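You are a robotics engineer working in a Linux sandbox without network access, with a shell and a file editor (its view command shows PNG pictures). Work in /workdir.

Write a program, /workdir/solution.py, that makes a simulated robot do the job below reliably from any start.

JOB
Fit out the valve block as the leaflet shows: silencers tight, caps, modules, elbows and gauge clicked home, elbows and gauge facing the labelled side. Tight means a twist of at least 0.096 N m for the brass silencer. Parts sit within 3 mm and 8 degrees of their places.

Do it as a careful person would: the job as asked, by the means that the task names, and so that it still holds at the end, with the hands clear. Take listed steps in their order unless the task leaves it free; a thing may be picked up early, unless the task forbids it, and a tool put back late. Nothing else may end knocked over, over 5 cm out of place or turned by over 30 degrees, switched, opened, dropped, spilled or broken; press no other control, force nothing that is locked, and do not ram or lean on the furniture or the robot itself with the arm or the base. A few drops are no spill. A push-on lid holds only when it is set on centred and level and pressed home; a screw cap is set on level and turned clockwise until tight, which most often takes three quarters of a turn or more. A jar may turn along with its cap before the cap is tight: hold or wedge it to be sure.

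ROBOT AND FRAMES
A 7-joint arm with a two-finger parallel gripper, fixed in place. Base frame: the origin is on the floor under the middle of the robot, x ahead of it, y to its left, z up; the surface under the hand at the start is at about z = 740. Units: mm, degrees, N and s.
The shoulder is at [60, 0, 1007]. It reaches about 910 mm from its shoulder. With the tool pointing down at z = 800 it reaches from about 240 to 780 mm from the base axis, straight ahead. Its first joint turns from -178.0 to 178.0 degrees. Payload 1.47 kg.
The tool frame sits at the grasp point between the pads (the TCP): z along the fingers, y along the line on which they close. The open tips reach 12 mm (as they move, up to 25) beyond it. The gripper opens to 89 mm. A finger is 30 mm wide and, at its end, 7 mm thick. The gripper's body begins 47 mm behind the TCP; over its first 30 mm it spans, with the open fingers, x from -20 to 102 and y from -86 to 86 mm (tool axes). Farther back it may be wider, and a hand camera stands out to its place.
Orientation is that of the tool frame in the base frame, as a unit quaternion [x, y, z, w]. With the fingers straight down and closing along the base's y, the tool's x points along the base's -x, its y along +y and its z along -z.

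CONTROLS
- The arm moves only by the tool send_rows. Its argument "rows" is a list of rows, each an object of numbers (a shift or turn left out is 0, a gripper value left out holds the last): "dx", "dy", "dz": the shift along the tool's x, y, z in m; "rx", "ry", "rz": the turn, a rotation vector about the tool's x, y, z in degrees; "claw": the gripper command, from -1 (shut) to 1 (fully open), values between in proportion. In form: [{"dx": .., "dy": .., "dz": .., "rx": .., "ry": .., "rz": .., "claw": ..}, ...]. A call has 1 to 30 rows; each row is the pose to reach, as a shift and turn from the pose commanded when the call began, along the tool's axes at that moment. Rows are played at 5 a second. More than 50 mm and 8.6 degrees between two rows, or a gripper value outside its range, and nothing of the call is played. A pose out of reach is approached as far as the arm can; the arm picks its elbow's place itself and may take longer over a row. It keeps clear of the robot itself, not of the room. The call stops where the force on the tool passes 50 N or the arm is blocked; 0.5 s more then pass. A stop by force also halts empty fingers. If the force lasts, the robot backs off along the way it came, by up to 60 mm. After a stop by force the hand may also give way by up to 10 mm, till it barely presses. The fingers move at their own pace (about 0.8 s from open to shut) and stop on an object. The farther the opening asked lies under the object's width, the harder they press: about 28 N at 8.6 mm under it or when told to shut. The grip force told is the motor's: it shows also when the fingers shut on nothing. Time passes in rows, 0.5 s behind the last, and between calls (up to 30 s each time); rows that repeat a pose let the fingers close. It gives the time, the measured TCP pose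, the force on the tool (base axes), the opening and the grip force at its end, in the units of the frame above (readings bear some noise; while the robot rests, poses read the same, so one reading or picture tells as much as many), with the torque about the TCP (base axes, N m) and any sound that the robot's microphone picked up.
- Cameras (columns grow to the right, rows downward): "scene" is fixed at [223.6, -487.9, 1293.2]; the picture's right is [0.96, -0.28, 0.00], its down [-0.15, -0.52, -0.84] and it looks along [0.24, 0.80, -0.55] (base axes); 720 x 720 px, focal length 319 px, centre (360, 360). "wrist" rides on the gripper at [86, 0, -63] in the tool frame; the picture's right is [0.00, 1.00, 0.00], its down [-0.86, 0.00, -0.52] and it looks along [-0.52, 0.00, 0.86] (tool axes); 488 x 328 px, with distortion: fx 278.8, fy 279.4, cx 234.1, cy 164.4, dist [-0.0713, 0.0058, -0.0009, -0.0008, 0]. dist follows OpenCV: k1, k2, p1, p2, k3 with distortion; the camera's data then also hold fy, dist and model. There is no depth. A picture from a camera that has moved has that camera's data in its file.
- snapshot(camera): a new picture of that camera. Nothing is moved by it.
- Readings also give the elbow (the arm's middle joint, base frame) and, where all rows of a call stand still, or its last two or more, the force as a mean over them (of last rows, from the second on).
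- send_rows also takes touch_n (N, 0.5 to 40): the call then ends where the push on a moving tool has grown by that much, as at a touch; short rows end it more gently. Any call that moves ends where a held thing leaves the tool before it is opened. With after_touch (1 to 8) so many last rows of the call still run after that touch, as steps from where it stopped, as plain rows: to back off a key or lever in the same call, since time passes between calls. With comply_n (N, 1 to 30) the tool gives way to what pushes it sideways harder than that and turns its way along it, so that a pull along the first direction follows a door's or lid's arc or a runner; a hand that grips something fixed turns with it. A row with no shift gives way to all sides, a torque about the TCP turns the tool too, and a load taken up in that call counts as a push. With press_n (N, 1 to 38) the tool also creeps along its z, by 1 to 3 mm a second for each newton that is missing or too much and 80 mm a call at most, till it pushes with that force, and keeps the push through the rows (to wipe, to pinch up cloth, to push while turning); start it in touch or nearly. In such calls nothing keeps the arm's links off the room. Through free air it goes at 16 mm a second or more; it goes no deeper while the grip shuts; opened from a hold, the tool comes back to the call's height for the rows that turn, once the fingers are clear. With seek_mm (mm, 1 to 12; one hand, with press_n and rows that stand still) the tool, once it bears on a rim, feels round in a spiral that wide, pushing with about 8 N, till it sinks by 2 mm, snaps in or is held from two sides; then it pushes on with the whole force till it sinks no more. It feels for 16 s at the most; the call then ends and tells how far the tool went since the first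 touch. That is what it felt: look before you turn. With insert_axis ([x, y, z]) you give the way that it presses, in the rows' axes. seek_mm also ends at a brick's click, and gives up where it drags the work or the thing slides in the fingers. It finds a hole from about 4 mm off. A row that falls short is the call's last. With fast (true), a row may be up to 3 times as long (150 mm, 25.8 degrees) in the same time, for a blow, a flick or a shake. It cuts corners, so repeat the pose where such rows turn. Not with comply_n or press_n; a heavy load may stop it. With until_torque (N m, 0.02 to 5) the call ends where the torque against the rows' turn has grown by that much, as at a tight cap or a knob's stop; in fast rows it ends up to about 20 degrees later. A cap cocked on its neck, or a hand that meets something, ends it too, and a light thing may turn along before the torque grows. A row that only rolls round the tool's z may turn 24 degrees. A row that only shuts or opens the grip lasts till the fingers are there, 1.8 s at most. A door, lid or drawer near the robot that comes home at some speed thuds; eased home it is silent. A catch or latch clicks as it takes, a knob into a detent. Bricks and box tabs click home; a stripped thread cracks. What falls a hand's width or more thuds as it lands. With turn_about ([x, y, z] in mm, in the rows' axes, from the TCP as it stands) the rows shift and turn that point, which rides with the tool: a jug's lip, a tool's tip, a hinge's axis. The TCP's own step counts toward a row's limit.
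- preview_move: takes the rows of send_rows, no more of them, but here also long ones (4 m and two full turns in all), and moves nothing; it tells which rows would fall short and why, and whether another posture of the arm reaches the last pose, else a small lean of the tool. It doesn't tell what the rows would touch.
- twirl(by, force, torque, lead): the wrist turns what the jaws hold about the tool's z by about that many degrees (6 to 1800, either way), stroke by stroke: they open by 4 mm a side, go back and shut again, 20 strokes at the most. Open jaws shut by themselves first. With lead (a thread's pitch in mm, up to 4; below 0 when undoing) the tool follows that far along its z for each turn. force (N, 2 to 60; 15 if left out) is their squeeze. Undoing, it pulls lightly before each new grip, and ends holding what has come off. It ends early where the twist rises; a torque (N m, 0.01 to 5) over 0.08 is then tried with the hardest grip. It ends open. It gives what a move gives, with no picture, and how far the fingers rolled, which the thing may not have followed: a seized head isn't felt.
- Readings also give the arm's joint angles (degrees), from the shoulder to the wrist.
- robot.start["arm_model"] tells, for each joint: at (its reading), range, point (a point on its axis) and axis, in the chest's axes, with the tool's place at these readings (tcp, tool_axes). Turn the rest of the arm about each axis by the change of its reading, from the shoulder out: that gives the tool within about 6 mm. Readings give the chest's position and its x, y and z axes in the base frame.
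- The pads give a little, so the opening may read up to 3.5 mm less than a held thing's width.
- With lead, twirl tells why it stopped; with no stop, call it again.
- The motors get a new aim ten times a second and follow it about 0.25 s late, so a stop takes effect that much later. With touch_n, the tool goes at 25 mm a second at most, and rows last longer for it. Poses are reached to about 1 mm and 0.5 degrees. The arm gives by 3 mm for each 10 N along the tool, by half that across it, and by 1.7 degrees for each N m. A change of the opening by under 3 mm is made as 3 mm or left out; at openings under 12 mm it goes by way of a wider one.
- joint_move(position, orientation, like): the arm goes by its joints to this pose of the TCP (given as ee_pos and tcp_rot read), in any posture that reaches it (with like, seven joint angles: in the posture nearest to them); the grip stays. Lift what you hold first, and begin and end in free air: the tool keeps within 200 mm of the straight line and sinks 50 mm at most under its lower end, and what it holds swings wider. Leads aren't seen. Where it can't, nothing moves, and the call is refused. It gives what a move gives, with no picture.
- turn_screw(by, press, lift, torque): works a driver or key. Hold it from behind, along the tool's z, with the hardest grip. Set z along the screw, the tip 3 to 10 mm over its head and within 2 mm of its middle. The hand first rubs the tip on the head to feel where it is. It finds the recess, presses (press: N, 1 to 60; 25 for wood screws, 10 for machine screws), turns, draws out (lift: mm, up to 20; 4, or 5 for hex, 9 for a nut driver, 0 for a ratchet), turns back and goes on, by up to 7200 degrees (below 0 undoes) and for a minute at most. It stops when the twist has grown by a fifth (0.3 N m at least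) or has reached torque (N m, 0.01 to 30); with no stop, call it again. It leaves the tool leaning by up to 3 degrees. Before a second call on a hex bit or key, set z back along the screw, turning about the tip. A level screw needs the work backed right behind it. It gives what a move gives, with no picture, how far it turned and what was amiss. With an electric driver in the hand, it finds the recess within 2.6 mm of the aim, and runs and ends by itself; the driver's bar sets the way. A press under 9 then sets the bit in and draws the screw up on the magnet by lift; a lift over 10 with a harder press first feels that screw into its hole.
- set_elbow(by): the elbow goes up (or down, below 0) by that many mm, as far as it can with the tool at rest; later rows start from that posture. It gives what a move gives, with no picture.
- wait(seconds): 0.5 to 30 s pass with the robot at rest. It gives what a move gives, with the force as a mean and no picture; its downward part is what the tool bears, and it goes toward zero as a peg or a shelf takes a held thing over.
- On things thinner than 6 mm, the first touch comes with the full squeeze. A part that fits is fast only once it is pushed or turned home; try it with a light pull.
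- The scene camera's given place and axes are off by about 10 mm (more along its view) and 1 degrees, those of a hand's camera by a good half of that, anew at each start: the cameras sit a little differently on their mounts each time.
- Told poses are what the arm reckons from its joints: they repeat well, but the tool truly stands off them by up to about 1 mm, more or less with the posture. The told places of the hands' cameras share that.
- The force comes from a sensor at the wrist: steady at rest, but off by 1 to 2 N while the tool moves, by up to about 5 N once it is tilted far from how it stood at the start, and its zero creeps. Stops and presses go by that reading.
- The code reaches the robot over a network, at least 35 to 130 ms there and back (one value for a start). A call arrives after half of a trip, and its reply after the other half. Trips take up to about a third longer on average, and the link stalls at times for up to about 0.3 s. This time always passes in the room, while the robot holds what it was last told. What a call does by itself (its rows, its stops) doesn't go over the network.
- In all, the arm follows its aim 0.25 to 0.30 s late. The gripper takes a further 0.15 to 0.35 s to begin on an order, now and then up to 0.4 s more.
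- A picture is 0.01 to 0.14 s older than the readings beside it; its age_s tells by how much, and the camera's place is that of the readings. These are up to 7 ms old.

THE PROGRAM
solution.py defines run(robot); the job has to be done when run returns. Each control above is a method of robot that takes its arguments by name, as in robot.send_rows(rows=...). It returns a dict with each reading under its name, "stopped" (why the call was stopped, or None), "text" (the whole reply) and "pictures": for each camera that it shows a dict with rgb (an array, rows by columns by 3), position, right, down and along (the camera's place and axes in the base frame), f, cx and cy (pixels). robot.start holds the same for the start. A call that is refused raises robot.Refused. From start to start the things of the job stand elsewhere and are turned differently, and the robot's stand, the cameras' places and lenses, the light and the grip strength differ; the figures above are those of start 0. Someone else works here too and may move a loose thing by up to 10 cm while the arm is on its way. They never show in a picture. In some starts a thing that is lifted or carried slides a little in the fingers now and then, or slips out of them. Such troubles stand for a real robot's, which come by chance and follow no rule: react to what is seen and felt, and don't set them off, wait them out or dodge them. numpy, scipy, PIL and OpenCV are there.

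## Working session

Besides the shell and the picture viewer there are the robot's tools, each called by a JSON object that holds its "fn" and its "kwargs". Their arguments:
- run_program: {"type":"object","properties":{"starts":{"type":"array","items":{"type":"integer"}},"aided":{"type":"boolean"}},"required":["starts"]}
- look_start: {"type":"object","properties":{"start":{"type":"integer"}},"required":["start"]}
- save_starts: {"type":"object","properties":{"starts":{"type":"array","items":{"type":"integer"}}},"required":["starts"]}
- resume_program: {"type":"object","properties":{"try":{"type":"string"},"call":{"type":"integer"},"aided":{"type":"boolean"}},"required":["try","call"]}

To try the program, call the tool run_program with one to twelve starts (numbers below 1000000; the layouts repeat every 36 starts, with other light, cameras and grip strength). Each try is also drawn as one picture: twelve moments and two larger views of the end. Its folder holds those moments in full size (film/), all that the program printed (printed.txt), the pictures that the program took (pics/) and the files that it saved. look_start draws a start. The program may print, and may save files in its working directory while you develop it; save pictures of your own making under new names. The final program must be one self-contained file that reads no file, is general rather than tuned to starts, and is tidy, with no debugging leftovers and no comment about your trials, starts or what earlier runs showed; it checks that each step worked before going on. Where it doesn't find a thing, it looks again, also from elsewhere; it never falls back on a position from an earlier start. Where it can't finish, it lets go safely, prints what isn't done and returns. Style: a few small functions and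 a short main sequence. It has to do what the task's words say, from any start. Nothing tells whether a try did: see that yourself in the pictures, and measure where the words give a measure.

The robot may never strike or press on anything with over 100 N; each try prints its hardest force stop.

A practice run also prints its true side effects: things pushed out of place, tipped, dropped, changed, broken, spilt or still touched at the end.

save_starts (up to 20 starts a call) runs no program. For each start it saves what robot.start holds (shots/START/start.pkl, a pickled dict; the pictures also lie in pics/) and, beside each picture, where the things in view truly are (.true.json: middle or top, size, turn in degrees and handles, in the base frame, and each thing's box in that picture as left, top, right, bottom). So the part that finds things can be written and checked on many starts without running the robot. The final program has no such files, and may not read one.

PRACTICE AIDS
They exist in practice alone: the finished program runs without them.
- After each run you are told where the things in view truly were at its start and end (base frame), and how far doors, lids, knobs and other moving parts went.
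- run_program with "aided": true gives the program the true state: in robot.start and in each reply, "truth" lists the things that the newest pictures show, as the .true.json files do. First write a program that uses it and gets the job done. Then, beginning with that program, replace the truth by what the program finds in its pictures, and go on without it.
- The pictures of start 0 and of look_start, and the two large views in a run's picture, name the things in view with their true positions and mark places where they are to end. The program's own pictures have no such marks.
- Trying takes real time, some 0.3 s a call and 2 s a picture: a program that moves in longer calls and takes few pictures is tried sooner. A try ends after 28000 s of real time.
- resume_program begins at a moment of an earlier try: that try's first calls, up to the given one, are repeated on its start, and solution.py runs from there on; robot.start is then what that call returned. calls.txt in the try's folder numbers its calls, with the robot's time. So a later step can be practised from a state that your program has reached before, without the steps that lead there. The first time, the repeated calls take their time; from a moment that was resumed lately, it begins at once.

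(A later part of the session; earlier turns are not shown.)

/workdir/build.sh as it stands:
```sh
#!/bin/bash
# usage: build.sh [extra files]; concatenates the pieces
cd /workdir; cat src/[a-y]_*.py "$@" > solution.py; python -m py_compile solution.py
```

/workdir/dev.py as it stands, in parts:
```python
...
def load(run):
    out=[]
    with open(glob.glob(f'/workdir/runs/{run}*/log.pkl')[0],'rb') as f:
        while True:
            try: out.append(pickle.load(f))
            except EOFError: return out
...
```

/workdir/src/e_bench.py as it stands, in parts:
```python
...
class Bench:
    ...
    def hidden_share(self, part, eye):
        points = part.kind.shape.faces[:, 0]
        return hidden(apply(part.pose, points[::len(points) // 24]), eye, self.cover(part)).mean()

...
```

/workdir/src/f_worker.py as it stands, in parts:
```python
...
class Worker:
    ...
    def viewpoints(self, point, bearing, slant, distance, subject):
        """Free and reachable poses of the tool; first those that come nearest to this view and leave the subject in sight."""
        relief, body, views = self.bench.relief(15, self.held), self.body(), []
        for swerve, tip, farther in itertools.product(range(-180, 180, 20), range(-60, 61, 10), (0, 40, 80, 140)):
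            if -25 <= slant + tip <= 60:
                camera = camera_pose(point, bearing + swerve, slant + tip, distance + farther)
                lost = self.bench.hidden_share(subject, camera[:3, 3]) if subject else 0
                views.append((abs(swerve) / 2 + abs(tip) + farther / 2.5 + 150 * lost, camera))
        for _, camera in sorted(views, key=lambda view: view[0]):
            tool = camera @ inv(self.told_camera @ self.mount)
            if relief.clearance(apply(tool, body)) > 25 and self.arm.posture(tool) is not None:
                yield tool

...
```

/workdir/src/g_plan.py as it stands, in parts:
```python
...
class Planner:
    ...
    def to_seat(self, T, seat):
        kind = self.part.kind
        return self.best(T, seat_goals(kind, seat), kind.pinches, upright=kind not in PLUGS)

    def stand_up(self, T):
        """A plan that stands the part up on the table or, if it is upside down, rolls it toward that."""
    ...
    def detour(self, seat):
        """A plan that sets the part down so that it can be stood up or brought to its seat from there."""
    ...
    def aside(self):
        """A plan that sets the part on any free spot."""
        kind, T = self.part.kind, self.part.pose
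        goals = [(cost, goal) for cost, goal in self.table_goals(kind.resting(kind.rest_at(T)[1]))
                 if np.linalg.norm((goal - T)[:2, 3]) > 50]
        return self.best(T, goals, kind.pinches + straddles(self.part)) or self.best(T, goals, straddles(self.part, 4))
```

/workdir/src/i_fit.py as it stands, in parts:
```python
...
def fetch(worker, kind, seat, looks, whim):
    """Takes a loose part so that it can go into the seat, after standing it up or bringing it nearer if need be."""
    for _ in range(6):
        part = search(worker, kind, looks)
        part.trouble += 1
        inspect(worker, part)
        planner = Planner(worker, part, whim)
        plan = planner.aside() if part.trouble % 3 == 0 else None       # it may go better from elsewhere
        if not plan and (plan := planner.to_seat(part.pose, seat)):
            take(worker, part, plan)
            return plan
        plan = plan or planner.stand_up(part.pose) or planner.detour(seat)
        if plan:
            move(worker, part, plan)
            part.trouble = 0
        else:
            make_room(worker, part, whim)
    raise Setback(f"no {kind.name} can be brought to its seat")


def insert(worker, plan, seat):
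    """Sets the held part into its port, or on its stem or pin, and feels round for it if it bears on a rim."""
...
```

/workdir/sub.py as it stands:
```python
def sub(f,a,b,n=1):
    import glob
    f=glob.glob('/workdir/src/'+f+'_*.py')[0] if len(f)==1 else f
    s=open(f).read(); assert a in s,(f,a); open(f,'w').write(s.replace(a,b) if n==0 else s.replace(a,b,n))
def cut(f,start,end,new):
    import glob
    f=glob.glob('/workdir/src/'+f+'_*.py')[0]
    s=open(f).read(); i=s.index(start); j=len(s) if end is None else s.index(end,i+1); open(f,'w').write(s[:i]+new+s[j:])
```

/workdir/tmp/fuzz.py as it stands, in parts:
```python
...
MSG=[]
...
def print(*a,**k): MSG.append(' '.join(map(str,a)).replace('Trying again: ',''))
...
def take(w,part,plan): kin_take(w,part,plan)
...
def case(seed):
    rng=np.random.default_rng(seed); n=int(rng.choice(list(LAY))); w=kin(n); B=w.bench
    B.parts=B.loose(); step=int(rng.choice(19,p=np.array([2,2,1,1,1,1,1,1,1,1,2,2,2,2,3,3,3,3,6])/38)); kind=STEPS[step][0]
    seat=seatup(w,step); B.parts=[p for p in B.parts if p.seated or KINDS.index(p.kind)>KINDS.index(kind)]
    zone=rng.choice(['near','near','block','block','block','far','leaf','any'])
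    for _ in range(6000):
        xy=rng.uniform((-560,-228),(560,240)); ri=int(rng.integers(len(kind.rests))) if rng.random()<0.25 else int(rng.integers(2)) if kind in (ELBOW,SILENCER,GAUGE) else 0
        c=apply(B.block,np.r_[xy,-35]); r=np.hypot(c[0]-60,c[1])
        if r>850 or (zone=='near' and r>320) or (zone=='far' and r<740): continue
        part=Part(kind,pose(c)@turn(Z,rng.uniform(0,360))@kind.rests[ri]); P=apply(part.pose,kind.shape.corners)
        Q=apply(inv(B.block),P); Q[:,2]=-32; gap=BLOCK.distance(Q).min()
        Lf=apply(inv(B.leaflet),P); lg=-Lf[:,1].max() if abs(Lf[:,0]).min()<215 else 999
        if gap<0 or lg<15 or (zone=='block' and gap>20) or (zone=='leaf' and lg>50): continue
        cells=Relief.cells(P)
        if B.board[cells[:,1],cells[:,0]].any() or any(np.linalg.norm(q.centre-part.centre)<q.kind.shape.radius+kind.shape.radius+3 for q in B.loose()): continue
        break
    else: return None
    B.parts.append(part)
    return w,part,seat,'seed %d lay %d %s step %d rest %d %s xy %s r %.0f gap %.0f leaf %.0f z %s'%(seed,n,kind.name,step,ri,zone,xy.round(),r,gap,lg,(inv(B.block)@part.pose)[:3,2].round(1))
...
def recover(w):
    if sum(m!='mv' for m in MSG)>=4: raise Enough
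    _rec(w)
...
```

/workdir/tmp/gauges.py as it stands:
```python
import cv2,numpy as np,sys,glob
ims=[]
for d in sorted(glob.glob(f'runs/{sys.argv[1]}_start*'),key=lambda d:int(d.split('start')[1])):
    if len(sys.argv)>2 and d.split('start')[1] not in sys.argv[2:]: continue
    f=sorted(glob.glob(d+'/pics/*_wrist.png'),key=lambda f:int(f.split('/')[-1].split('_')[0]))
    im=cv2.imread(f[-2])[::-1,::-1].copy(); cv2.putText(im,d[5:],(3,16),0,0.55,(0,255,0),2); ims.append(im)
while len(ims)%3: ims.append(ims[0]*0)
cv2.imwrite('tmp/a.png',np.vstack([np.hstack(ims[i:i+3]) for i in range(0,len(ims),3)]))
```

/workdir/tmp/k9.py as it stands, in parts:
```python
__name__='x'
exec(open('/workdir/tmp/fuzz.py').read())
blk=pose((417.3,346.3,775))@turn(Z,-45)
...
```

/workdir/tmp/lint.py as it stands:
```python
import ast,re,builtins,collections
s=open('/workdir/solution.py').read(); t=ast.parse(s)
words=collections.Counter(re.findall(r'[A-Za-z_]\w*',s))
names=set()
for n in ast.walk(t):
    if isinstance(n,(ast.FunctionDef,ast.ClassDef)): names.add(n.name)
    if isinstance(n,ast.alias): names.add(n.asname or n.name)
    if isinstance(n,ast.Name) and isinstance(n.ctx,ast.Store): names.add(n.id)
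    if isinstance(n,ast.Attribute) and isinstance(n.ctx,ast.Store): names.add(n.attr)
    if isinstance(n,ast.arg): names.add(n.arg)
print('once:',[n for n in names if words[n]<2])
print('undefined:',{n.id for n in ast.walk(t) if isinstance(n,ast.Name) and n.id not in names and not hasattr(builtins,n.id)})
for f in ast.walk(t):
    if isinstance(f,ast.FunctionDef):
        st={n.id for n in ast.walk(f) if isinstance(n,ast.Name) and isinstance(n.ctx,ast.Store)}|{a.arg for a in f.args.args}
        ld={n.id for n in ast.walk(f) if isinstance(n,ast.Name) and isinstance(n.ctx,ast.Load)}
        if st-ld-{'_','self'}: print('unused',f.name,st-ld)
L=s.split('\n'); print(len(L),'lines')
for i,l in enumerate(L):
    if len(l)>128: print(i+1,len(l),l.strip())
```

View /workdir/tmp/a.png

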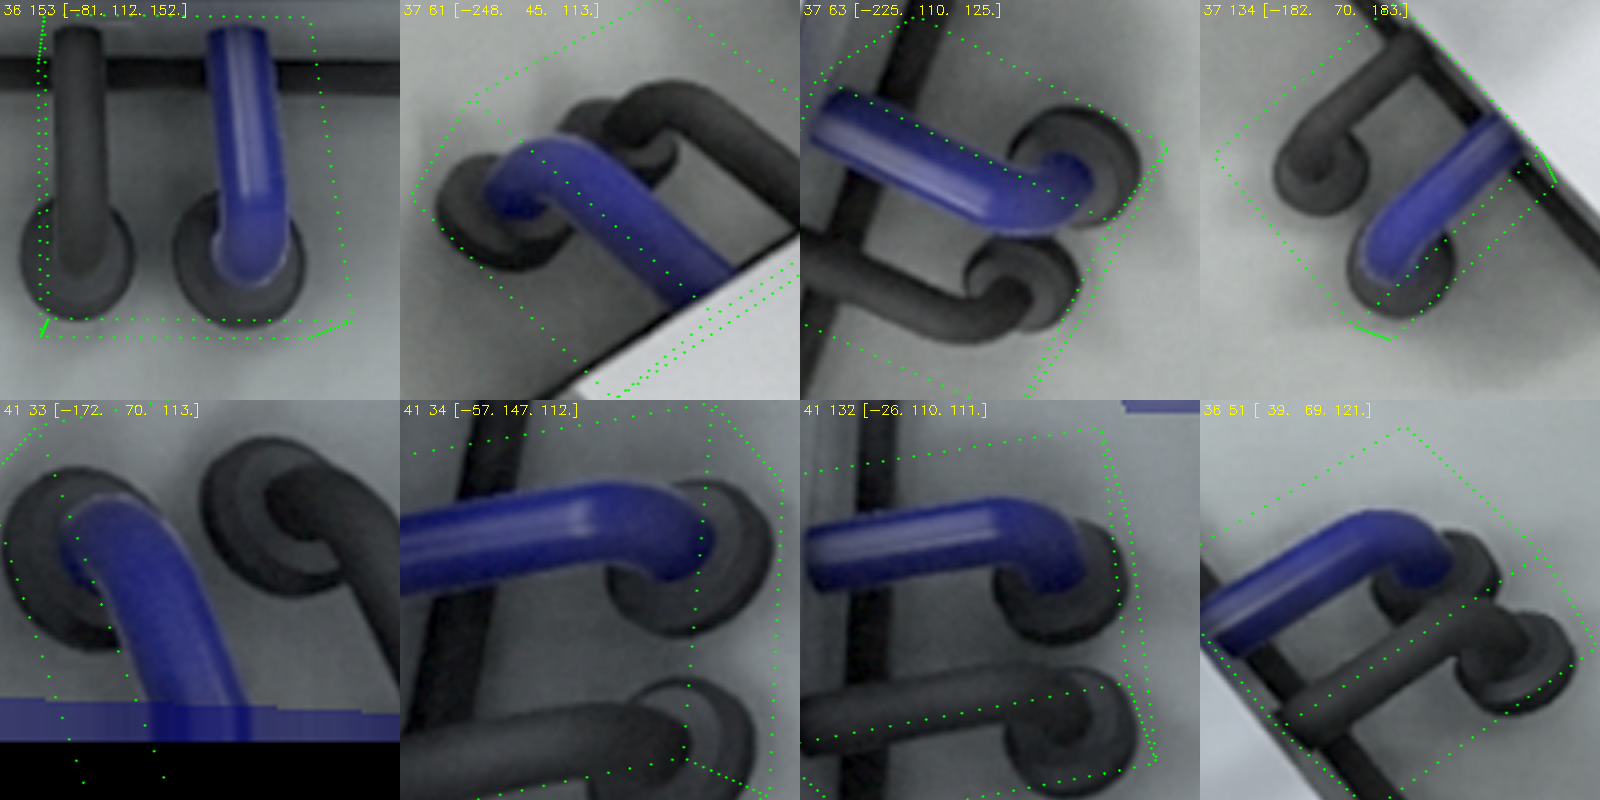

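```bash
cd /workdir && cat > tmp/e24.py <<'E'
from sub import *
sub('f','''                lost = self.bench.hidden_share(subject, camera[:3, 3]) if subject else 0
                views.append((abs(swerve) / 2 + abs(tip) + farther / 2.5 + 150 * lost, camera))
''','''                cost = abs(swerve) / 2 + abs(tip) + farther / 2.5
                if subject:                 # better seen round what hides it than over that
                    cost += 150 * self.bench.hidden_share(subject, camera[:3, 3]) + abs(tip)
                views.append((cost, camera))
''')
sub('tmp/fuzz.py',"""    for _ in range(6000):""","""    if seed>=10000: zone='back'
    if seed>=20000: zone='near'
    for _ in range(60000):""")
sub('tmp/fuzz.py',"""(zone=='far' and r<740): continue""","""(zone=='far' and r<740) or (zone=='back' and not (abs(xy[0])<150 and 60<xy[1]<115)) or (seed>=20000 and r>290): continue""")
sub('tmp/fuzz.py',"""(zone=='block' and gap>20)""","""(zone=='block' and gap>20) or (zone=='back' and gap>12)""")
sub('tmp/fuzz.py',"""sum(m!='mv' for m in MSG)>=4""","""sum(m!='mv' for m in MSG)>=(2 if 'no way to take' in MSG[-1] else 5)""")
E
python -c "import sys; sys.path.insert(0,'.'); exec(open('tmp/e24.py').read())"; cat tmp/f1.txt tmp/f2.txt | wc -l; cat tmp/f1.txt tmp/f2.txt | grep -v -E "^True.*\[('mv'(, )?)*\]$" | cut -c1-330; pkill -f fuzz.py; (timeout 1100 python tmp/fuzz.py 10000 11000 > tmp/f3.txt 2>&1 &) ; (timeout 1100 python tmp/fuzz.py 20000 21000 > tmp/f4.txt 2>&1 &) ; sleep 560; wc -l tmp/f3.txt tmp/f4.txt; cat tmp/f3.txt tmp/f4.txt | grep -v -E "^True.*\[('mv'(, )?)*\]$" | cut -c1-330
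```

```text
195
   30 tmp/f3.txt
   76 tmp/f4.txt
  106 total
```

```bash
cd /workdir && cat > tmp/e25.py <<'E'
from sub import *
sub('i','''        plan = planner.aside() if part.trouble % 3 == 0 else None       # it may go better from elsewhere
        if not plan and (plan := planner.to_seat(part.pose, seat)):
            take(worker, part, plan)
            return plan
        plan = plan or planner.stand_up(part.pose) or planner.detour(seat)
''','''        aside = planner.aside() if part.trouble % 3 == 0 else None      # it may go better from elsewhere
        plan = None if aside else planner.to_seat(part.pose, seat)
        if plan:
            take(worker, part, plan)
            return plan
        plan = aside or planner.stand_up(part.pose) or planner.detour(seat)
''')
E
python -c "import sys; sys.path.insert(0,'.'); exec(open('tmp/e25.py').read())"; sleep 530; wc -l tmp/f3.txt tmp/f4.txt; cat tmp/f3.txt tmp/f4.txt | grep -v -E "^True.*\[('mv'(, )?)*\]$" | cut -c1-330; cat tmp/f?.txt | grep -E "'mv', 'mv', 'mv'" | cut -c1-200
```

```text
   64 tmp/f3.txt
  139 tmp/f4.txt
  203 total
True seed 1032 lay 6 cap step 6 rest 2 any xy [-157. -212.] r 173 gap 142 leaf 429 z [-0. -0. -1.] 128s ['mv', 'mv', 'mv']
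True seed 10017 lay 8 cap step 8 rest 2 back xy [110.  81.] r 693 gap 12 leaf 999 z [ 0. -0. -1.] 106s ['mv', 'mv', 'mv']
```

```bash
cd /workdir && pkill -f fuzz.py; ./build.sh && python tmp/lint.py 2>&1 | tail -5 && diff tmp/sol_021.py solution.py | grep -c '^[<>]' && awk 'length>130' solution.py | wc -l && python -c "import ast;ast.parse(open('solution.py').read())"
```

```text
once: ['__post_init__', 'run']
undefined: {'refusal', 'setback', 'lack'}
1719 lines
89
0
```

{"fn": "run_program", "kwargs": {"starts": [30,31,32,33,34,35,56,57,62,64], "aided": false}}

```text
start 30: the program ran to its end; ended at 2738 s after 1611 calls; force stops 0; side effects: none; picture: runs/023_start30/film.png
truly, at the start (base frame, mm): valve coil middle [213.0, 430.0, 757.0], turned -66.0 degrees; valve coil middle [140.0, 479.0, 757.0], turned -138.0 degrees; valve coil middle [251.0, 281.0, 757.0], turned -110.0 degrees; valve coil middle [75.0, 427.0, 757.0], turned -116.0 degrees; brass silencer middle [361.0, 128.0, 749.0], turned -88.0 degrees; brass silencer middle [783.0, -44.0, 749.0], turned -8.0 degrees; coil cap middle [127.0, 683.0, 747.0], turned -1.0 degrees; coil cap middle [167.0, 649.0, 747.0], turned -28.0 degrees; coil cap middle [412.0, 204.0, 747.0], turned -49.0 degrees; coil cap middle [249.0, 604.0, 747.0], turned -41.0 degrees; indicator module middle [58.0, 527.0, 750.0], turned -142.0 degrees; indicator module middle [398.0, 529.0, 750.0], turned -163.0 degrees; indicator module middle [136.0, 583.0, 750.0], turned -175.0 degrees; indicator module middle [203.0, 594.0, 750.0], turned -52.0 degrees; air elbow middle [553.0, 440.0, 747.0], turned -149.0 degrees; air elbow middle [479.0, 144.0, 747.0], turned 46.0 degrees
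truly, at the end (base frame, mm): valve coil middle [448.0, 343.0, 793.0], turned -45.0 degrees; valve coil middle [484.0, 306.0, 793.0], turned -45.0 degrees; valve coil middle [411.0, 379.0, 793.0], turned -45.0 degrees; valve coil middle [521.0, 269.0, 793.0], turned -45.0 degrees; brass silencer middle [529.0, 192.0, 787.0], turned -135.0 degrees; brass silencer middle [334.0, 387.0, 787.0], turned -135.0 degrees; coil cap middle [532.0, 280.0, 817.0], turned 40.0 degrees; coil cap middle [495.0, 317.0, 817.0], turned 156.0 degrees; coil cap middle [422.0, 390.0, 817.0], turned -11.0 degrees; coil cap middle [458.0, 353.0, 817.0], turned -2.0 degrees; indicator module middle [509.0, 257.0, 799.0], turned 45.0 degrees; indicator module middle [399.0, 367.0, 799.0], turned -45.0 degrees; indicator module middle [472.0, 294.0, 799.0], turned 45.0 degrees; indicator module middle [436.0, 331.0, 799.0], turned -135.0 degrees; air elbow middle [403.0, 298.0, 782.0], turned -45.0 degrees; air elbow middle [367.0, 335.0, 782.0], turned -45.0 degrees
Trying again: the arm was stopped on its way: the held thing left the tool; the commanded pose is now the measured one.
Trying again: the arm was stopped: stopped in row 2: the held thing left the tool; the commanded pose is now the measured one.
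All parts are fitted.

start 31: the program ran to its end; ended at 2546 s after 1607 calls; force stops 0; side effects: none; picture: runs/023_start31/film.png
truly, at the start (base frame, mm): valve coil middle [547.0, 417.0, 757.0], turned 155.0 degrees; valve coil middle [484.0, 193.0, 757.0], turned -155.0 degrees; valve coil middle [334.0, 332.0, 757.0], turned -94.0 degrees; valve coil middle [623.0, -30.0, 757.0], turned 39.0 degrees; brass silencer middle [327.0, -354.0, 749.0], turned -16.0 degrees; brass silencer middle [378.0, -135.0, 749.0], turned 161.0 degrees; coil cap middle [365.0, 203.0, 747.0], turned -111.0 degrees; coil cap middle [442.0, 129.0, 747.0], turned 47.0 degrees; coil cap middle [309.0, -85.0, 747.0], turned 132.0 degrees; coil cap middle [570.0, 307.0, 747.0], turned 174.0 degrees; indicator module middle [370.0, 1.0, 750.0], turned 79.0 degrees; indicator module middle [597.0, 152.0, 750.0], turned -17.0 degrees; indicator module middle [283.0, 71.0, 750.0], turned 140.0 degrees; indicator module middle [618.0, -95.0, 750.0], turned 104.0 degrees; air elbow middle [357.0, -67.0, 747.0], turned -165.0 degrees; air elbow middle [595.0, -205.0, 747.0], turned -94.0 degrees
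truly, at the end (base frame, mm): valve coil middle [509.0, -178.0, 793.0], turned -90.0 degrees; valve coil middle [509.0, -74.0, 793.0], turned -90.0 degrees; valve coil middle [509.0, -126.0, 793.0], turned -90.0 degrees; valve coil middle [509.0, -22.0, 793.0], turned -90.0 degrees; brass silencer middle [460.0, 38.0, 787.0], turned -179.0 degrees; brass silencer middle [460.0, -238.0, 787.0], turned -176.0 degrees; coil cap middle [524.0, -126.0, 817.0], turned -108.0 degrees; coil cap middle [524.0, -74.0, 817.0], turned 48.0 degrees; coil cap middle [524.0, -22.0, 817.0], turned 132.0 degrees; coil cap middle [524.0, -178.0, 817.0], turned 165.0 degrees; indicator module middle [492.0, -74.0, 799.0], turned 0.0 degrees; indicator module middle [492.0, -178.0, 799.0], turned 0.0 degrees; indicator module middle [492.0, -126.0, 799.0], turned -90.0 degrees; indicator module middle [492.0, -22.0, 799.0], turned 90.0 degrees; air elbow middle [446.0, -74.0, 782.0], turned -91.0 degrees; air elbow middle [446.0, -178.0, 782.0], turned -90.0 degrees
Trying again: the coil is not where it was seen.
All parts are fitted.

start 32: the program ran to its end; ended at 2567 s after 1578 calls; force stops 0; side effects: none; picture: runs/023_start32/film.png
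truly, at the start (base frame, mm): valve coil middle [24.0, 502.0, 757.0], turned -43.0 degrees; valve coil middle [200.0, 387.0, 757.0], turned 33.0 degrees; valve coil middle [263.0, 334.0, 757.0], turned 62.0 degrees; valve coil middle [308.0, 474.0, 757.0], turned 34.0 degrees; brass silencer middle [828.0, 194.0, 749.0], turned -109.0 degrees; brass silencer middle [739.0, 165.0, 749.0], turned 177.0 degrees; coil cap middle [255.0, 578.0, 747.0], turned -156.0 degrees; coil cap middle [576.0, 384.0, 747.0], turned -59.0 degrees; coil cap middle [417.0, 482.0, 747.0], turned -68.0 degrees; coil cap middle [296.0, 559.0, 747.0], turned -167.0 degrees; indicator module middle [225.0, 435.0, 750.0], turned 119.0 degrees; indicator module middle [152.0, 473.0, 750.0], turned 33.0 degrees; indicator module middle [292.0, 724.0, 750.0], turned 137.0 degrees; indicator module middle [322.0, 204.0, 750.0], turned -23.0 degrees; air elbow middle [463.0, 192.0, 747.0], turned -128.0 degrees; air elbow middle [773.0, -124.0, 747.0], turned -6.0 degrees
truly, at the end (base frame, mm): valve coil middle [557.0, 234.0, 793.0], turned -45.0 degrees; valve coil middle [519.0, 271.0, 793.0], turned -45.0 degrees; valve coil middle [446.0, 345.0, 793.0], turned -45.0 degrees; valve coil middle [483.0, 307.0, 793.0], turned -45.0 degrees; brass silencer middle [564.0, 157.0, 787.0], turned -135.0 degrees; brass silencer middle [369.0, 352.0, 787.0], turned -128.0 degrees; coil cap middle [567.0, 245.0, 817.0], turned -103.0 degrees; coil cap middle [457.0, 355.0, 817.0], turned -22.0 degrees; coil cap middle [494.0, 318.0, 817.0], turned -16.0 degrees; coil cap middle [530.0, 281.0, 817.0], turned -129.0 degrees; indicator module middle [471.0, 295.0, 799.0], turned -45.0 degrees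; indicator module middle [507.0, 259.0, 799.0], turned -45.0 degrees; indicator module middle [545.0, 222.0, 799.0], turned 135.0 degrees; indicator module middle [434.0, 333.0, 799.0], turned 45.0 degrees; air elbow middle [402.0, 300.0, 782.0], turned -44.0 degrees; air elbow middle [475.0, 226.0, 782.0], turned -45.0 degrees
All parts are fitted.

start 33: the program ran to its end; ended at 2689 s after 1579 calls; force stops 0; side effects: none; picture: runs/023_start33/film.png
truly, at the start (base frame, mm): valve coil middle [203.0, 499.0, 757.0], turned -64.0 degrees; valve coil middle [354.0, 477.0, 757.0], turned -81.0 degrees; valve coil middle [287.0, 692.0, 757.0], turned -180.0 degrees; valve coil middle [487.0, 288.0, 757.0], turned -137.0 degrees; brass silencer middle [890.0, 40.0, 749.0], turned -115.0 degrees; brass silencer middle [649.0, 109.0, 749.0], turned 110.0 degrees; coil cap middle [147.0, 548.0, 747.0], turned -90.0 degrees; coil cap middle [282.0, 454.0, 747.0], turned -44.0 degrees; coil cap middle [433.0, 221.0, 747.0], turned 47.0 degrees; coil cap middle [422.0, 516.0, 747.0], turned 153.0 degrees; indicator module middle [328.0, 308.0, 750.0], turned -86.0 degrees; indicator module middle [352.0, 563.0, 750.0], turned -104.0 degrees; indicator module middle [385.0, 250.0, 750.0], turned 26.0 degrees; indicator module middle [345.0, 654.0, 750.0], turned -35.0 degrees; air elbow middle [686.0, 71.0, 747.0], turned -178.0 degrees; air elbow middle [675.0, 176.0, 747.0], turned -14.0 degrees
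truly, at the end (base frame, mm): valve coil middle [590.0, 341.0, 793.0], turned -45.0 degrees; valve coil middle [554.0, 378.0, 793.0], turned -45.0 degrees; valve coil middle [628.0, 305.0, 793.0], turned -45.0 degrees; valve coil middle [517.0, 415.0, 793.0], turned -46.0 degrees; brass silencer middle [440.0, 423.0, 787.0], turned -135.0 degrees; brass silencer middle [635.0, 228.0, 787.0], turned 45.0 degrees; coil cap middle [638.0, 315.0, 817.0], turned -51.0 degrees; coil cap middle [601.0, 352.0, 817.0], turned 1.0 degrees; coil cap middle [528.0, 426.0, 817.0], turned 121.0 degrees; coil cap middle [564.0, 389.0, 817.0], turned -174.0 degrees; indicator module middle [542.0, 366.0, 799.0], turned 135.0 degrees; indicator module middle [579.0, 329.0, 799.0], turned 135.0 degrees; indicator module middle [505.0, 403.0, 799.0], turned 135.0 degrees; indicator module middle [616.0, 292.0, 799.0], turned 134.0 degrees; air elbow middle [546.0, 297.0, 782.0], turned -47.0 degrees; air elbow middle [473.0, 371.0, 782.0], turned -44.0 degrees
All parts are fitted.

start 34: the program ran to its end; ended at 2626 s after 1626 calls; force stops 0; side effects: none; picture: runs/023_start34/film.png
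truly, at the start (base frame, mm): valve coil middle [192.0, 533.0, 757.0], turned 132.0 degrees; valve coil middle [285.0, 305.0, 757.0], turned 176.0 degrees; valve coil middle [178.0, 721.0, 757.0], turned 151.0 degrees; valve coil middle [133.0, 579.0, 757.0], turned -115.0 degrees; brass silencer middle [751.0, -86.0, 749.0], turned 6.0 degrees; brass silencer middle [650.0, 350.0, 749.0], turned -168.0 degrees; coil cap middle [277.0, 450.0, 747.0], turned 162.0 degrees; coil cap middle [95.0, 534.0, 747.0], turned 111.0 degrees; coil cap middle [406.0, 158.0, 747.0], turned 141.0 degrees; coil cap middle [205.0, 470.0, 747.0], turned -170.0 degrees; indicator module middle [379.0, 721.0, 750.0], turned 105.0 degrees; indicator module middle [413.0, 587.0, 750.0], turned -108.0 degrees; indicator module middle [424.0, 234.0, 750.0], turned 64.0 degrees; indicator module middle [541.0, 452.0, 750.0], turned 4.0 degrees; air elbow middle [334.0, 253.0, 747.0], turned -142.0 degrees; air elbow middle [474.0, 205.0, 747.0], turned 97.0 degrees
truly, at the end (base frame, mm): valve coil middle [483.0, 378.0, 793.0], turned -45.0 degrees; valve coil middle [446.0, 415.0, 793.0], turned -45.0 degrees; valve coil middle [556.0, 305.0, 793.0], turned -46.0 degrees; valve coil middle [520.0, 342.0, 793.0], turned -45.0 degrees; brass silencer middle [369.0, 423.0, 787.0], turned -136.0 degrees; brass silencer middle [564.0, 228.0, 787.0], turned -135.0 degrees; coil cap middle [494.0, 389.0, 817.0], turned -152.0 degrees; coil cap middle [567.0, 315.0, 817.0], turned 174.0 degrees; coil cap middle [457.0, 426.0, 817.0], turned 172.0 degrees; coil cap middle [530.0, 352.0, 817.0], turned -116.0 degrees; indicator module middle [544.0, 293.0, 799.0], turned 45.0 degrees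; indicator module middle [508.0, 330.0, 799.0], turned 135.0 degrees; indicator module middle [471.0, 366.0, 799.0], turned 45.0 degrees; indicator module middle [434.0, 403.0, 799.0], turned 135.0 degrees; air elbow middle [439.0, 334.0, 782.0], turned -44.0 degrees; air elbow middle [402.0, 370.0, 782.0], turned -43.0 degrees
Trying again: joint_move was refused: it found no way there; nothing moved.
Trying again: joint_move was refused: it found no way there; nothing moved.
All parts are fitted.

start 35: the program ran to its end; ended at 3887 s after 2233 calls; force stops 0; side effects: none; picture: runs/023_start35/film.png
truly, at the start (base frame, mm): valve coil middle [303.0, 679.0, 757.0], turned -86.0 degrees; valve coil middle [346.0, 571.0, 757.0], turned -126.0 degrees; valve coil middle [290.0, 271.0, 757.0], turned 73.0 degrees; valve coil middle [219.0, 566.0, 757.0], turned -130.0 degrees; brass silencer middle [767.0, 244.0, 749.0], turned -47.0 degrees; brass silencer middle [919.0, 113.0, 749.0], turned 27.0 degrees; coil cap middle [283.0, 599.0, 747.0], turned 34.0 degrees; coil cap middle [306.0, 540.0, 747.0], turned -146.0 degrees; coil cap middle [87.0, 591.0, 747.0], turned 172.0 degrees; coil cap middle [409.0, 295.0, 747.0], turned -76.0 degrees; indicator module middle [87.0, 510.0, 750.0], turned -89.0 degrees; indicator module middle [427.0, 217.0, 750.0], turned 124.0 degrees; indicator module middle [571.0, 446.0, 750.0], turned -19.0 degrees; indicator module middle [223.0, 330.0, 750.0], turned -177.0 degrees; air elbow middle [599.0, 367.0, 747.0], turned -97.0 degrees; air elbow middle [646.0, 14.0, 747.0], turned 138.0 degrees
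truly, at the end (base frame, mm): valve coil middle [556.0, 305.0, 793.0], turned -45.0 degrees; valve coil middle [483.0, 378.0, 793.0], turned -45.0 degrees; valve coil middle [446.0, 415.0, 793.0], turned -45.0 degrees; valve coil middle [520.0, 342.0, 793.0], turned -45.0 degrees; brass silencer middle [564.0, 228.0, 787.0], turned -134.0 degrees; brass silencer middle [369.0, 423.0, 787.0], turned -135.0 degrees; coil cap middle [530.0, 352.0, 817.0], turned 75.0 degrees; coil cap middle [494.0, 389.0, 817.0], turned -104.0 degrees; coil cap middle [567.0, 315.0, 817.0], turned -144.0 degrees; coil cap middle [457.0, 426.0, 817.0], turned -27.0 degrees; indicator module middle [544.0, 293.0, 799.0], turned 45.0 degrees; indicator module middle [471.0, 366.0, 799.0], turned 135.0 degrees; indicator module middle [434.0, 403.0, 799.0], turned 135.0 degrees; indicator module middle [508.0, 330.0, 799.0], turned 135.0 degrees; air elbow middle [402.0, 371.0, 782.0], turned -44.0 degrees; air elbow middle [475.0, 297.0, 782.0], turned -44.0 degrees
Trying again: the fingers met something.
Trying again: the fingers met something.
Trying again: the fingers met something.
Trying again: the gauge does not go in.
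Trying again: the gauge does not go in.
Trying again: the gauge is not where it was seen.
Trying again: the gauge is not where it was seen.
All parts are fitted.

start 56: the program ran to its end; ended at 2624 s after 1632 calls; force stops 0; side effects: none; picture: runs/023_start56/film.png
truly, at the start (base frame, mm): valve coil middle [564.0, 463.0, 757.0], turned 0.0 degrees; valve coil middle [336.0, 32.0, 757.0], turned 60.0 degrees; valve coil middle [357.0, 273.0, 757.0], turned 21.0 degrees; valve coil middle [420.0, 333.0, 757.0], turned 168.0 degrees; brass silencer middle [602.0, -22.0, 749.0], turned -136.0 degrees; brass silencer middle [688.0, -273.0, 749.0], turned 121.0 degrees; coil cap middle [420.0, 413.0, 747.0], turned 31.0 degrees; coil cap middle [293.0, 272.0, 747.0], turned 101.0 degrees; coil cap middle [553.0, 243.0, 747.0], turned 68.0 degrees; coil cap middle [313.0, 415.0, 747.0], turned -150.0 degrees; indicator module middle [624.0, 150.0, 750.0], turned 99.0 degrees; indicator module middle [385.0, 112.0, 750.0], turned -117.0 degrees; indicator module middle [554.0, 339.0, 750.0], turned 4.0 degrees; indicator module middle [370.0, -43.0, 750.0], turned 163.0 degrees; air elbow middle [560.0, -204.0, 747.0], turned 53.0 degrees; air elbow middle [681.0, -391.0, 747.0], turned -6.0 degrees
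truly, at the end (base frame, mm): valve coil middle [509.0, -78.0, 793.0], turned -90.0 degrees; valve coil middle [509.0, 78.0, 793.0], turned -90.0 degrees; valve coil middle [509.0, 26.0, 793.0], turned -90.0 degrees; valve coil middle [509.0, -26.0, 793.0], turned -90.0 degrees; brass silencer middle [460.0, -138.0, 787.0], turned -180.0 degrees; brass silencer middle [460.0, 138.0, 787.0], turned -180.0 degrees; coil cap middle [524.0, -26.0, 817.0], turned 32.0 degrees; coil cap middle [524.0, 26.0, 817.0], turned 101.0 degrees; coil cap middle [524.0, 78.0, 817.0], turned 75.0 degrees; coil cap middle [524.0, -78.0, 817.0], turned -155.0 degrees; indicator module middle [492.0, -26.0, 799.0], turned 90.0 degrees; indicator module middle [492.0, 27.0, 799.0], turned 0.0 degrees; indicator module middle [492.0, -77.0, 799.0], turned 90.0 degrees; indicator module middle [492.0, 79.0, 799.0], turned 0.0 degrees; air elbow middle [446.0, 78.0, 782.0], turned -90.0 degrees; air elbow middle [446.0, -78.0, 782.0], turned -90.0 degrees
All parts are fitted.

start 57: the program ran to its end; ended at 2473 s after 1574 calls; force stops 0; side effects: none; picture: runs/023_start57/film.png
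truly, at the start (base frame, mm): valve coil middle [322.0, 664.0, 757.0], turned 37.0 degrees; valve coil middle [271.0, 556.0, 757.0], turned -11.0 degrees; valve coil middle [164.0, 651.0, 757.0], turned 124.0 degrees; valve coil middle [506.0, 451.0, 757.0], turned -179.0 degrees; brass silencer middle [365.0, 244.0, 749.0], turned 177.0 degrees; brass silencer middle [582.0, 298.0, 749.0], turned 47.0 degrees; coil cap middle [185.0, 373.0, 747.0], turned 142.0 degrees; coil cap middle [99.0, 604.0, 747.0], turned -50.0 degrees; coil cap middle [17.0, 457.0, 747.0], turned 66.0 degrees; coil cap middle [208.0, 457.0, 747.0], turned 69.0 degrees; indicator module middle [78.0, 559.0, 750.0], turned 94.0 degrees; indicator module middle [426.0, 547.0, 750.0], turned -153.0 degrees; indicator module middle [313.0, 291.0, 750.0], turned 88.0 degrees; indicator module middle [231.0, 312.0, 750.0], turned 77.0 degrees; air elbow middle [426.0, 443.0, 747.0], turned 43.0 degrees; air elbow middle [698.0, 184.0, 747.0], turned -157.0 degrees
truly, at the end (base frame, mm): valve coil middle [449.0, 342.0, 793.0], turned -45.0 degrees; valve coil middle [413.0, 378.0, 793.0], turned -45.0 degrees; valve coil middle [486.0, 305.0, 793.0], turned -45.0 degrees; valve coil middle [376.0, 414.0, 793.0], turned -45.0 degrees; brass silencer middle [494.0, 228.0, 787.0], turned -169.0 degrees; brass silencer middle [298.0, 423.0, 787.0], turned 165.0 degrees; coil cap middle [386.0, 426.0, 817.0], turned -169.0 degrees; coil cap middle [460.0, 352.0, 817.0], turned -3.0 degrees; coil cap middle [496.0, 315.0, 817.0], turned 105.0 degrees; coil cap middle [423.0, 389.0, 817.0], turned 121.0 degrees; indicator module middle [474.0, 293.0, 799.0], turned -45.0 degrees; indicator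 module middle [437.0, 330.0, 799.0], turned 45.0 degrees; indicator module middle [363.0, 403.0, 799.0], turned 135.0 degrees; indicator module middle [400.0, 366.0, 799.0], turned 135.0 degrees; air elbow middle [331.0, 371.0, 782.0], turned -45.0 degrees; air elbow middle [405.0, 297.0, 782.0], turned -45.0 degrees
All parts are fitted.

start 62: the program ran to its end; ended at 2525 s after 1476 calls; force stops 0; side effects: none; picture: runs/023_start62/film.png
truly, at the start (base frame, mm): valve coil middle [506.0, 229.0, 757.0], turned -17.0 degrees; valve coil middle [591.0, -48.0, 757.0], turned 146.0 degrees; valve coil middle [320.0, 325.0, 757.0], turned 20.0 degrees; valve coil middle [433.0, 169.0, 757.0], turned 65.0 degrees; brass silencer middle [373.0, -275.0, 752.0], turned 74.0 degrees; brass silencer middle [248.0, -283.0, 749.0], turned -88.0 degrees; coil cap middle [245.0, 118.0, 747.0], turned -8.0 degrees; coil cap middle [568.0, 217.0, 747.0], turned 145.0 degrees; coil cap middle [569.0, 340.0, 747.0], turned -74.0 degrees; coil cap middle [335.0, 248.0, 747.0], turned -9.0 degrees; indicator module middle [297.0, 92.0, 750.0], turned -42.0 degrees; indicator module middle [278.0, -35.0, 750.0], turned -13.0 degrees; indicator module middle [387.0, 305.0, 750.0], turned -155.0 degrees; indicator module middle [362.0, 188.0, 750.0], turned -15.0 degrees; air elbow middle [335.0, -44.0, 747.0], turned -95.0 degrees; air elbow middle [323.0, -321.0, 747.0], turned -156.0 degrees
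truly, at the end (base frame, mm): valve coil middle [459.0, -126.0, 793.0], turned -90.0 degrees; valve coil middle [459.0, -22.0, 793.0], turned -90.0 degrees; valve coil middle [459.0, -178.0, 793.0], turned -90.0 degrees; valve coil middle [459.0, -74.0, 793.0], turned -90.0 degrees; brass silencer middle [410.0, 38.0, 787.0], turned -180.0 degrees; brass silencer middle [410.0, -238.0, 787.0], turned -180.0 degrees; coil cap middle [474.0, -22.0, 817.0], turned 3.0 degrees; coil cap middle [474.0, -74.0, 817.0], turned 149.0 degrees; coil cap middle [474.0, -178.0, 817.0], turned -68.0 degrees; coil cap middle [474.0, -126.0, 817.0], turned -5.0 degrees; indicator module middle [442.0, -74.0, 799.0], turned 0.0 degrees; indicator module middle [442.0, -21.0, 799.0], turned 0.0 degrees; indicator module middle [442.0, -178.0, 799.0], turned 0.0 degrees; indicator module middle [442.0, -126.0, 799.0], turned 90.0 degrees; air elbow middle [396.0, -74.0, 782.0], turned -90.0 degrees; air elbow middle [396.0, -126.0, 782.0], turned -89.0 degrees
All parts are fitted.

start 64: the program ran to its end; ended at 2425 s after 1429 calls; force stops 0; side effects: none; picture: runs/023_start64/film.png
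truly, at the start (base frame, mm): valve coil middle [608.0, 29.0, 757.0], turned 46.0 degrees; valve coil middle [468.0, 176.0, 757.0], turned -17.0 degrees; valve coil middle [376.0, 209.0, 757.0], turned -178.0 degrees; valve coil middle [386.0, 40.0, 757.0], turned -171.0 degrees; brass silencer middle [296.0, -523.0, 749.0], turned -106.0 degrees; brass silencer middle [619.0, -325.0, 749.0], turned -133.0 degrees; coil cap middle [347.0, -122.0, 747.0], turned 120.0 degrees; coil cap middle [519.0, 304.0, 747.0], turned -82.0 degrees; coil cap middle [601.0, -44.0, 747.0], turned 148.0 degrees; coil cap middle [394.0, 138.0, 747.0], turned 74.0 degrees; indicator module middle [410.0, -177.0, 750.0], turned -58.0 degrees; indicator module middle [321.0, 37.0, 750.0], turned 63.0 degrees; indicator module middle [485.0, 90.0, 750.0], turned 136.0 degrees; indicator module middle [275.0, 234.0, 750.0], turned 14.0 degrees; air elbow middle [274.0, -391.0, 747.0], turned -165.0 degrees; air elbow middle [292.0, -133.0, 747.0], turned -49.0 degrees
truly, at the end (base frame, mm): valve coil middle [509.0, -124.0, 793.0], turned -91.0 degrees; valve coil middle [509.0, -176.0, 793.0], turned -90.0 degrees; valve coil middle [509.0, -228.0, 793.0], turned -90.0 degrees; valve coil middle [509.0, -72.0, 793.0], turned -90.0 degrees; brass silencer middle [460.0, -12.0, 787.0], turned -180.0 degrees; brass silencer middle [460.0, -288.0, 787.0], turned -180.0 degrees; coil cap middle [524.0, -72.0, 817.0], turned 123.0 degrees; coil cap middle [524.0, -228.0, 817.0], turned -77.0 degrees; coil cap middle [524.0, -124.0, 817.0], turned 138.0 degrees; coil cap middle [524.0, -176.0, 817.0], turned 77.0 degrees; indicator module middle [492.0, -72.0, 799.0], turned -180.0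 degrees; indicator module middle [492.0, -176.0, 799.0], turned 0.0 degrees; indicator module middle [492.0, -124.0, 799.0], turned 0.0 degrees; indicator module middle [492.0, -228.0, 799.0], turned 0.0 degrees; air elbow middle [446.0, -176.0, 782.0], turned -90.0 degrees; air elbow middle [446.0, -124.0, 782.0], turned -89.0 degrees
Trying again: the cap has moved.
All parts are fitted.
```

```bash
cd /workdir && cp solution.py tmp/sol_023.py && cp -r src tmp/src_023 && python tmp/gauges.py 023
```

```text
(no output)
```

View /workdir/tmp/a.png

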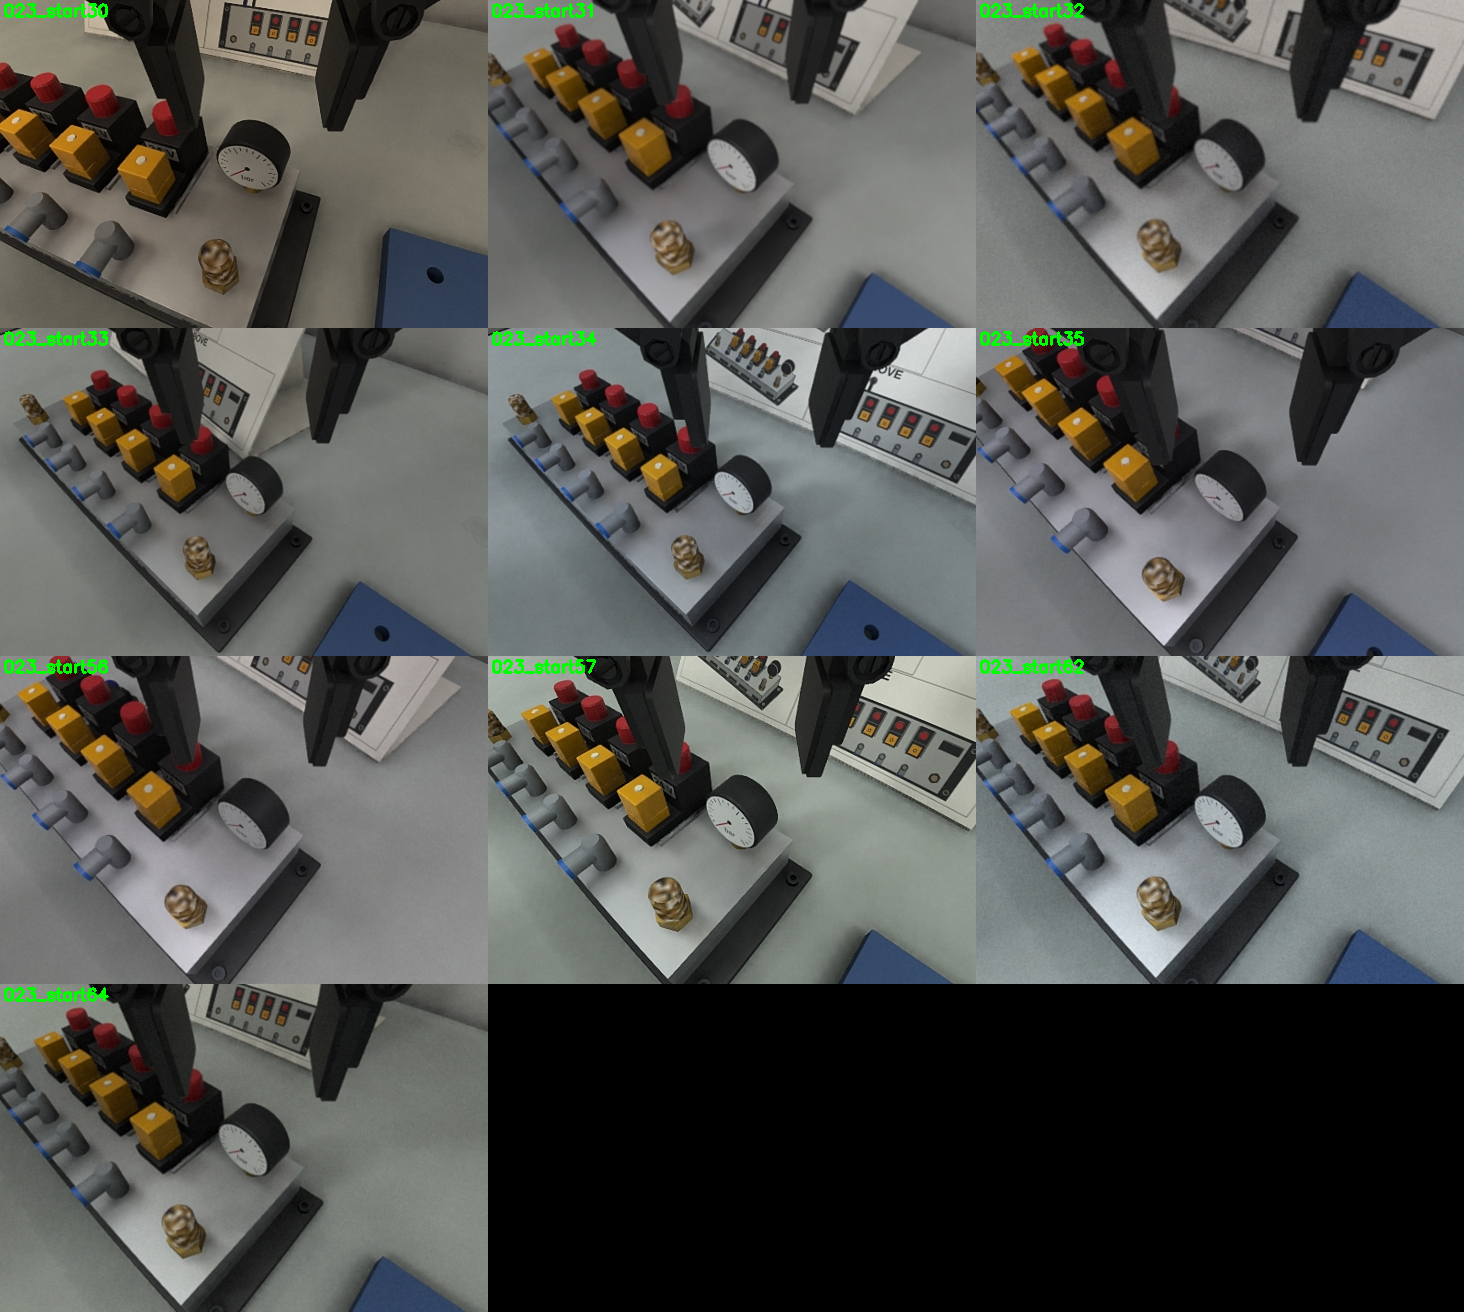

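```bash
cd /workdir && cat > tmp/seq.py <<'E'
import cv2,numpy as np,json,glob,sys
d=f'runs/{sys.argv[1]}'
f=sorted(glob.glob(d+'/pics/*_wrist.png'),key=lambda f:int(f.split('/')[-1].split('_')[0]))
a,b=int(sys.argv[2]),int(sys.argv[3]); print(len(f))
ims=[]
for i in range(len(f))[a:b or None]:
    im=cv2.resize(cv2.imread(f[i])[::-1,::-1],(244,164),interpolation=cv2.INTER_AREA); j=json.load(open(f[i][:-3]+'json'))
    cv2.putText(im,f"{i} {f[i].split('/')[-1].split('_')[0]} {np.round(j['position']).astype(int)}",(2,11),0,0.38,(0,255,255),1); ims.append(im)
while len(ims)%7: ims.append(ims[0]*0)
cv2.imwrite('tmp/a.png',np.vstack([np.hstack(ims[i:i+7]) for i in range(0,len(ims),7)]))
E
python tmp/seq.py 023_start35 -56 0
```

```text
304
```

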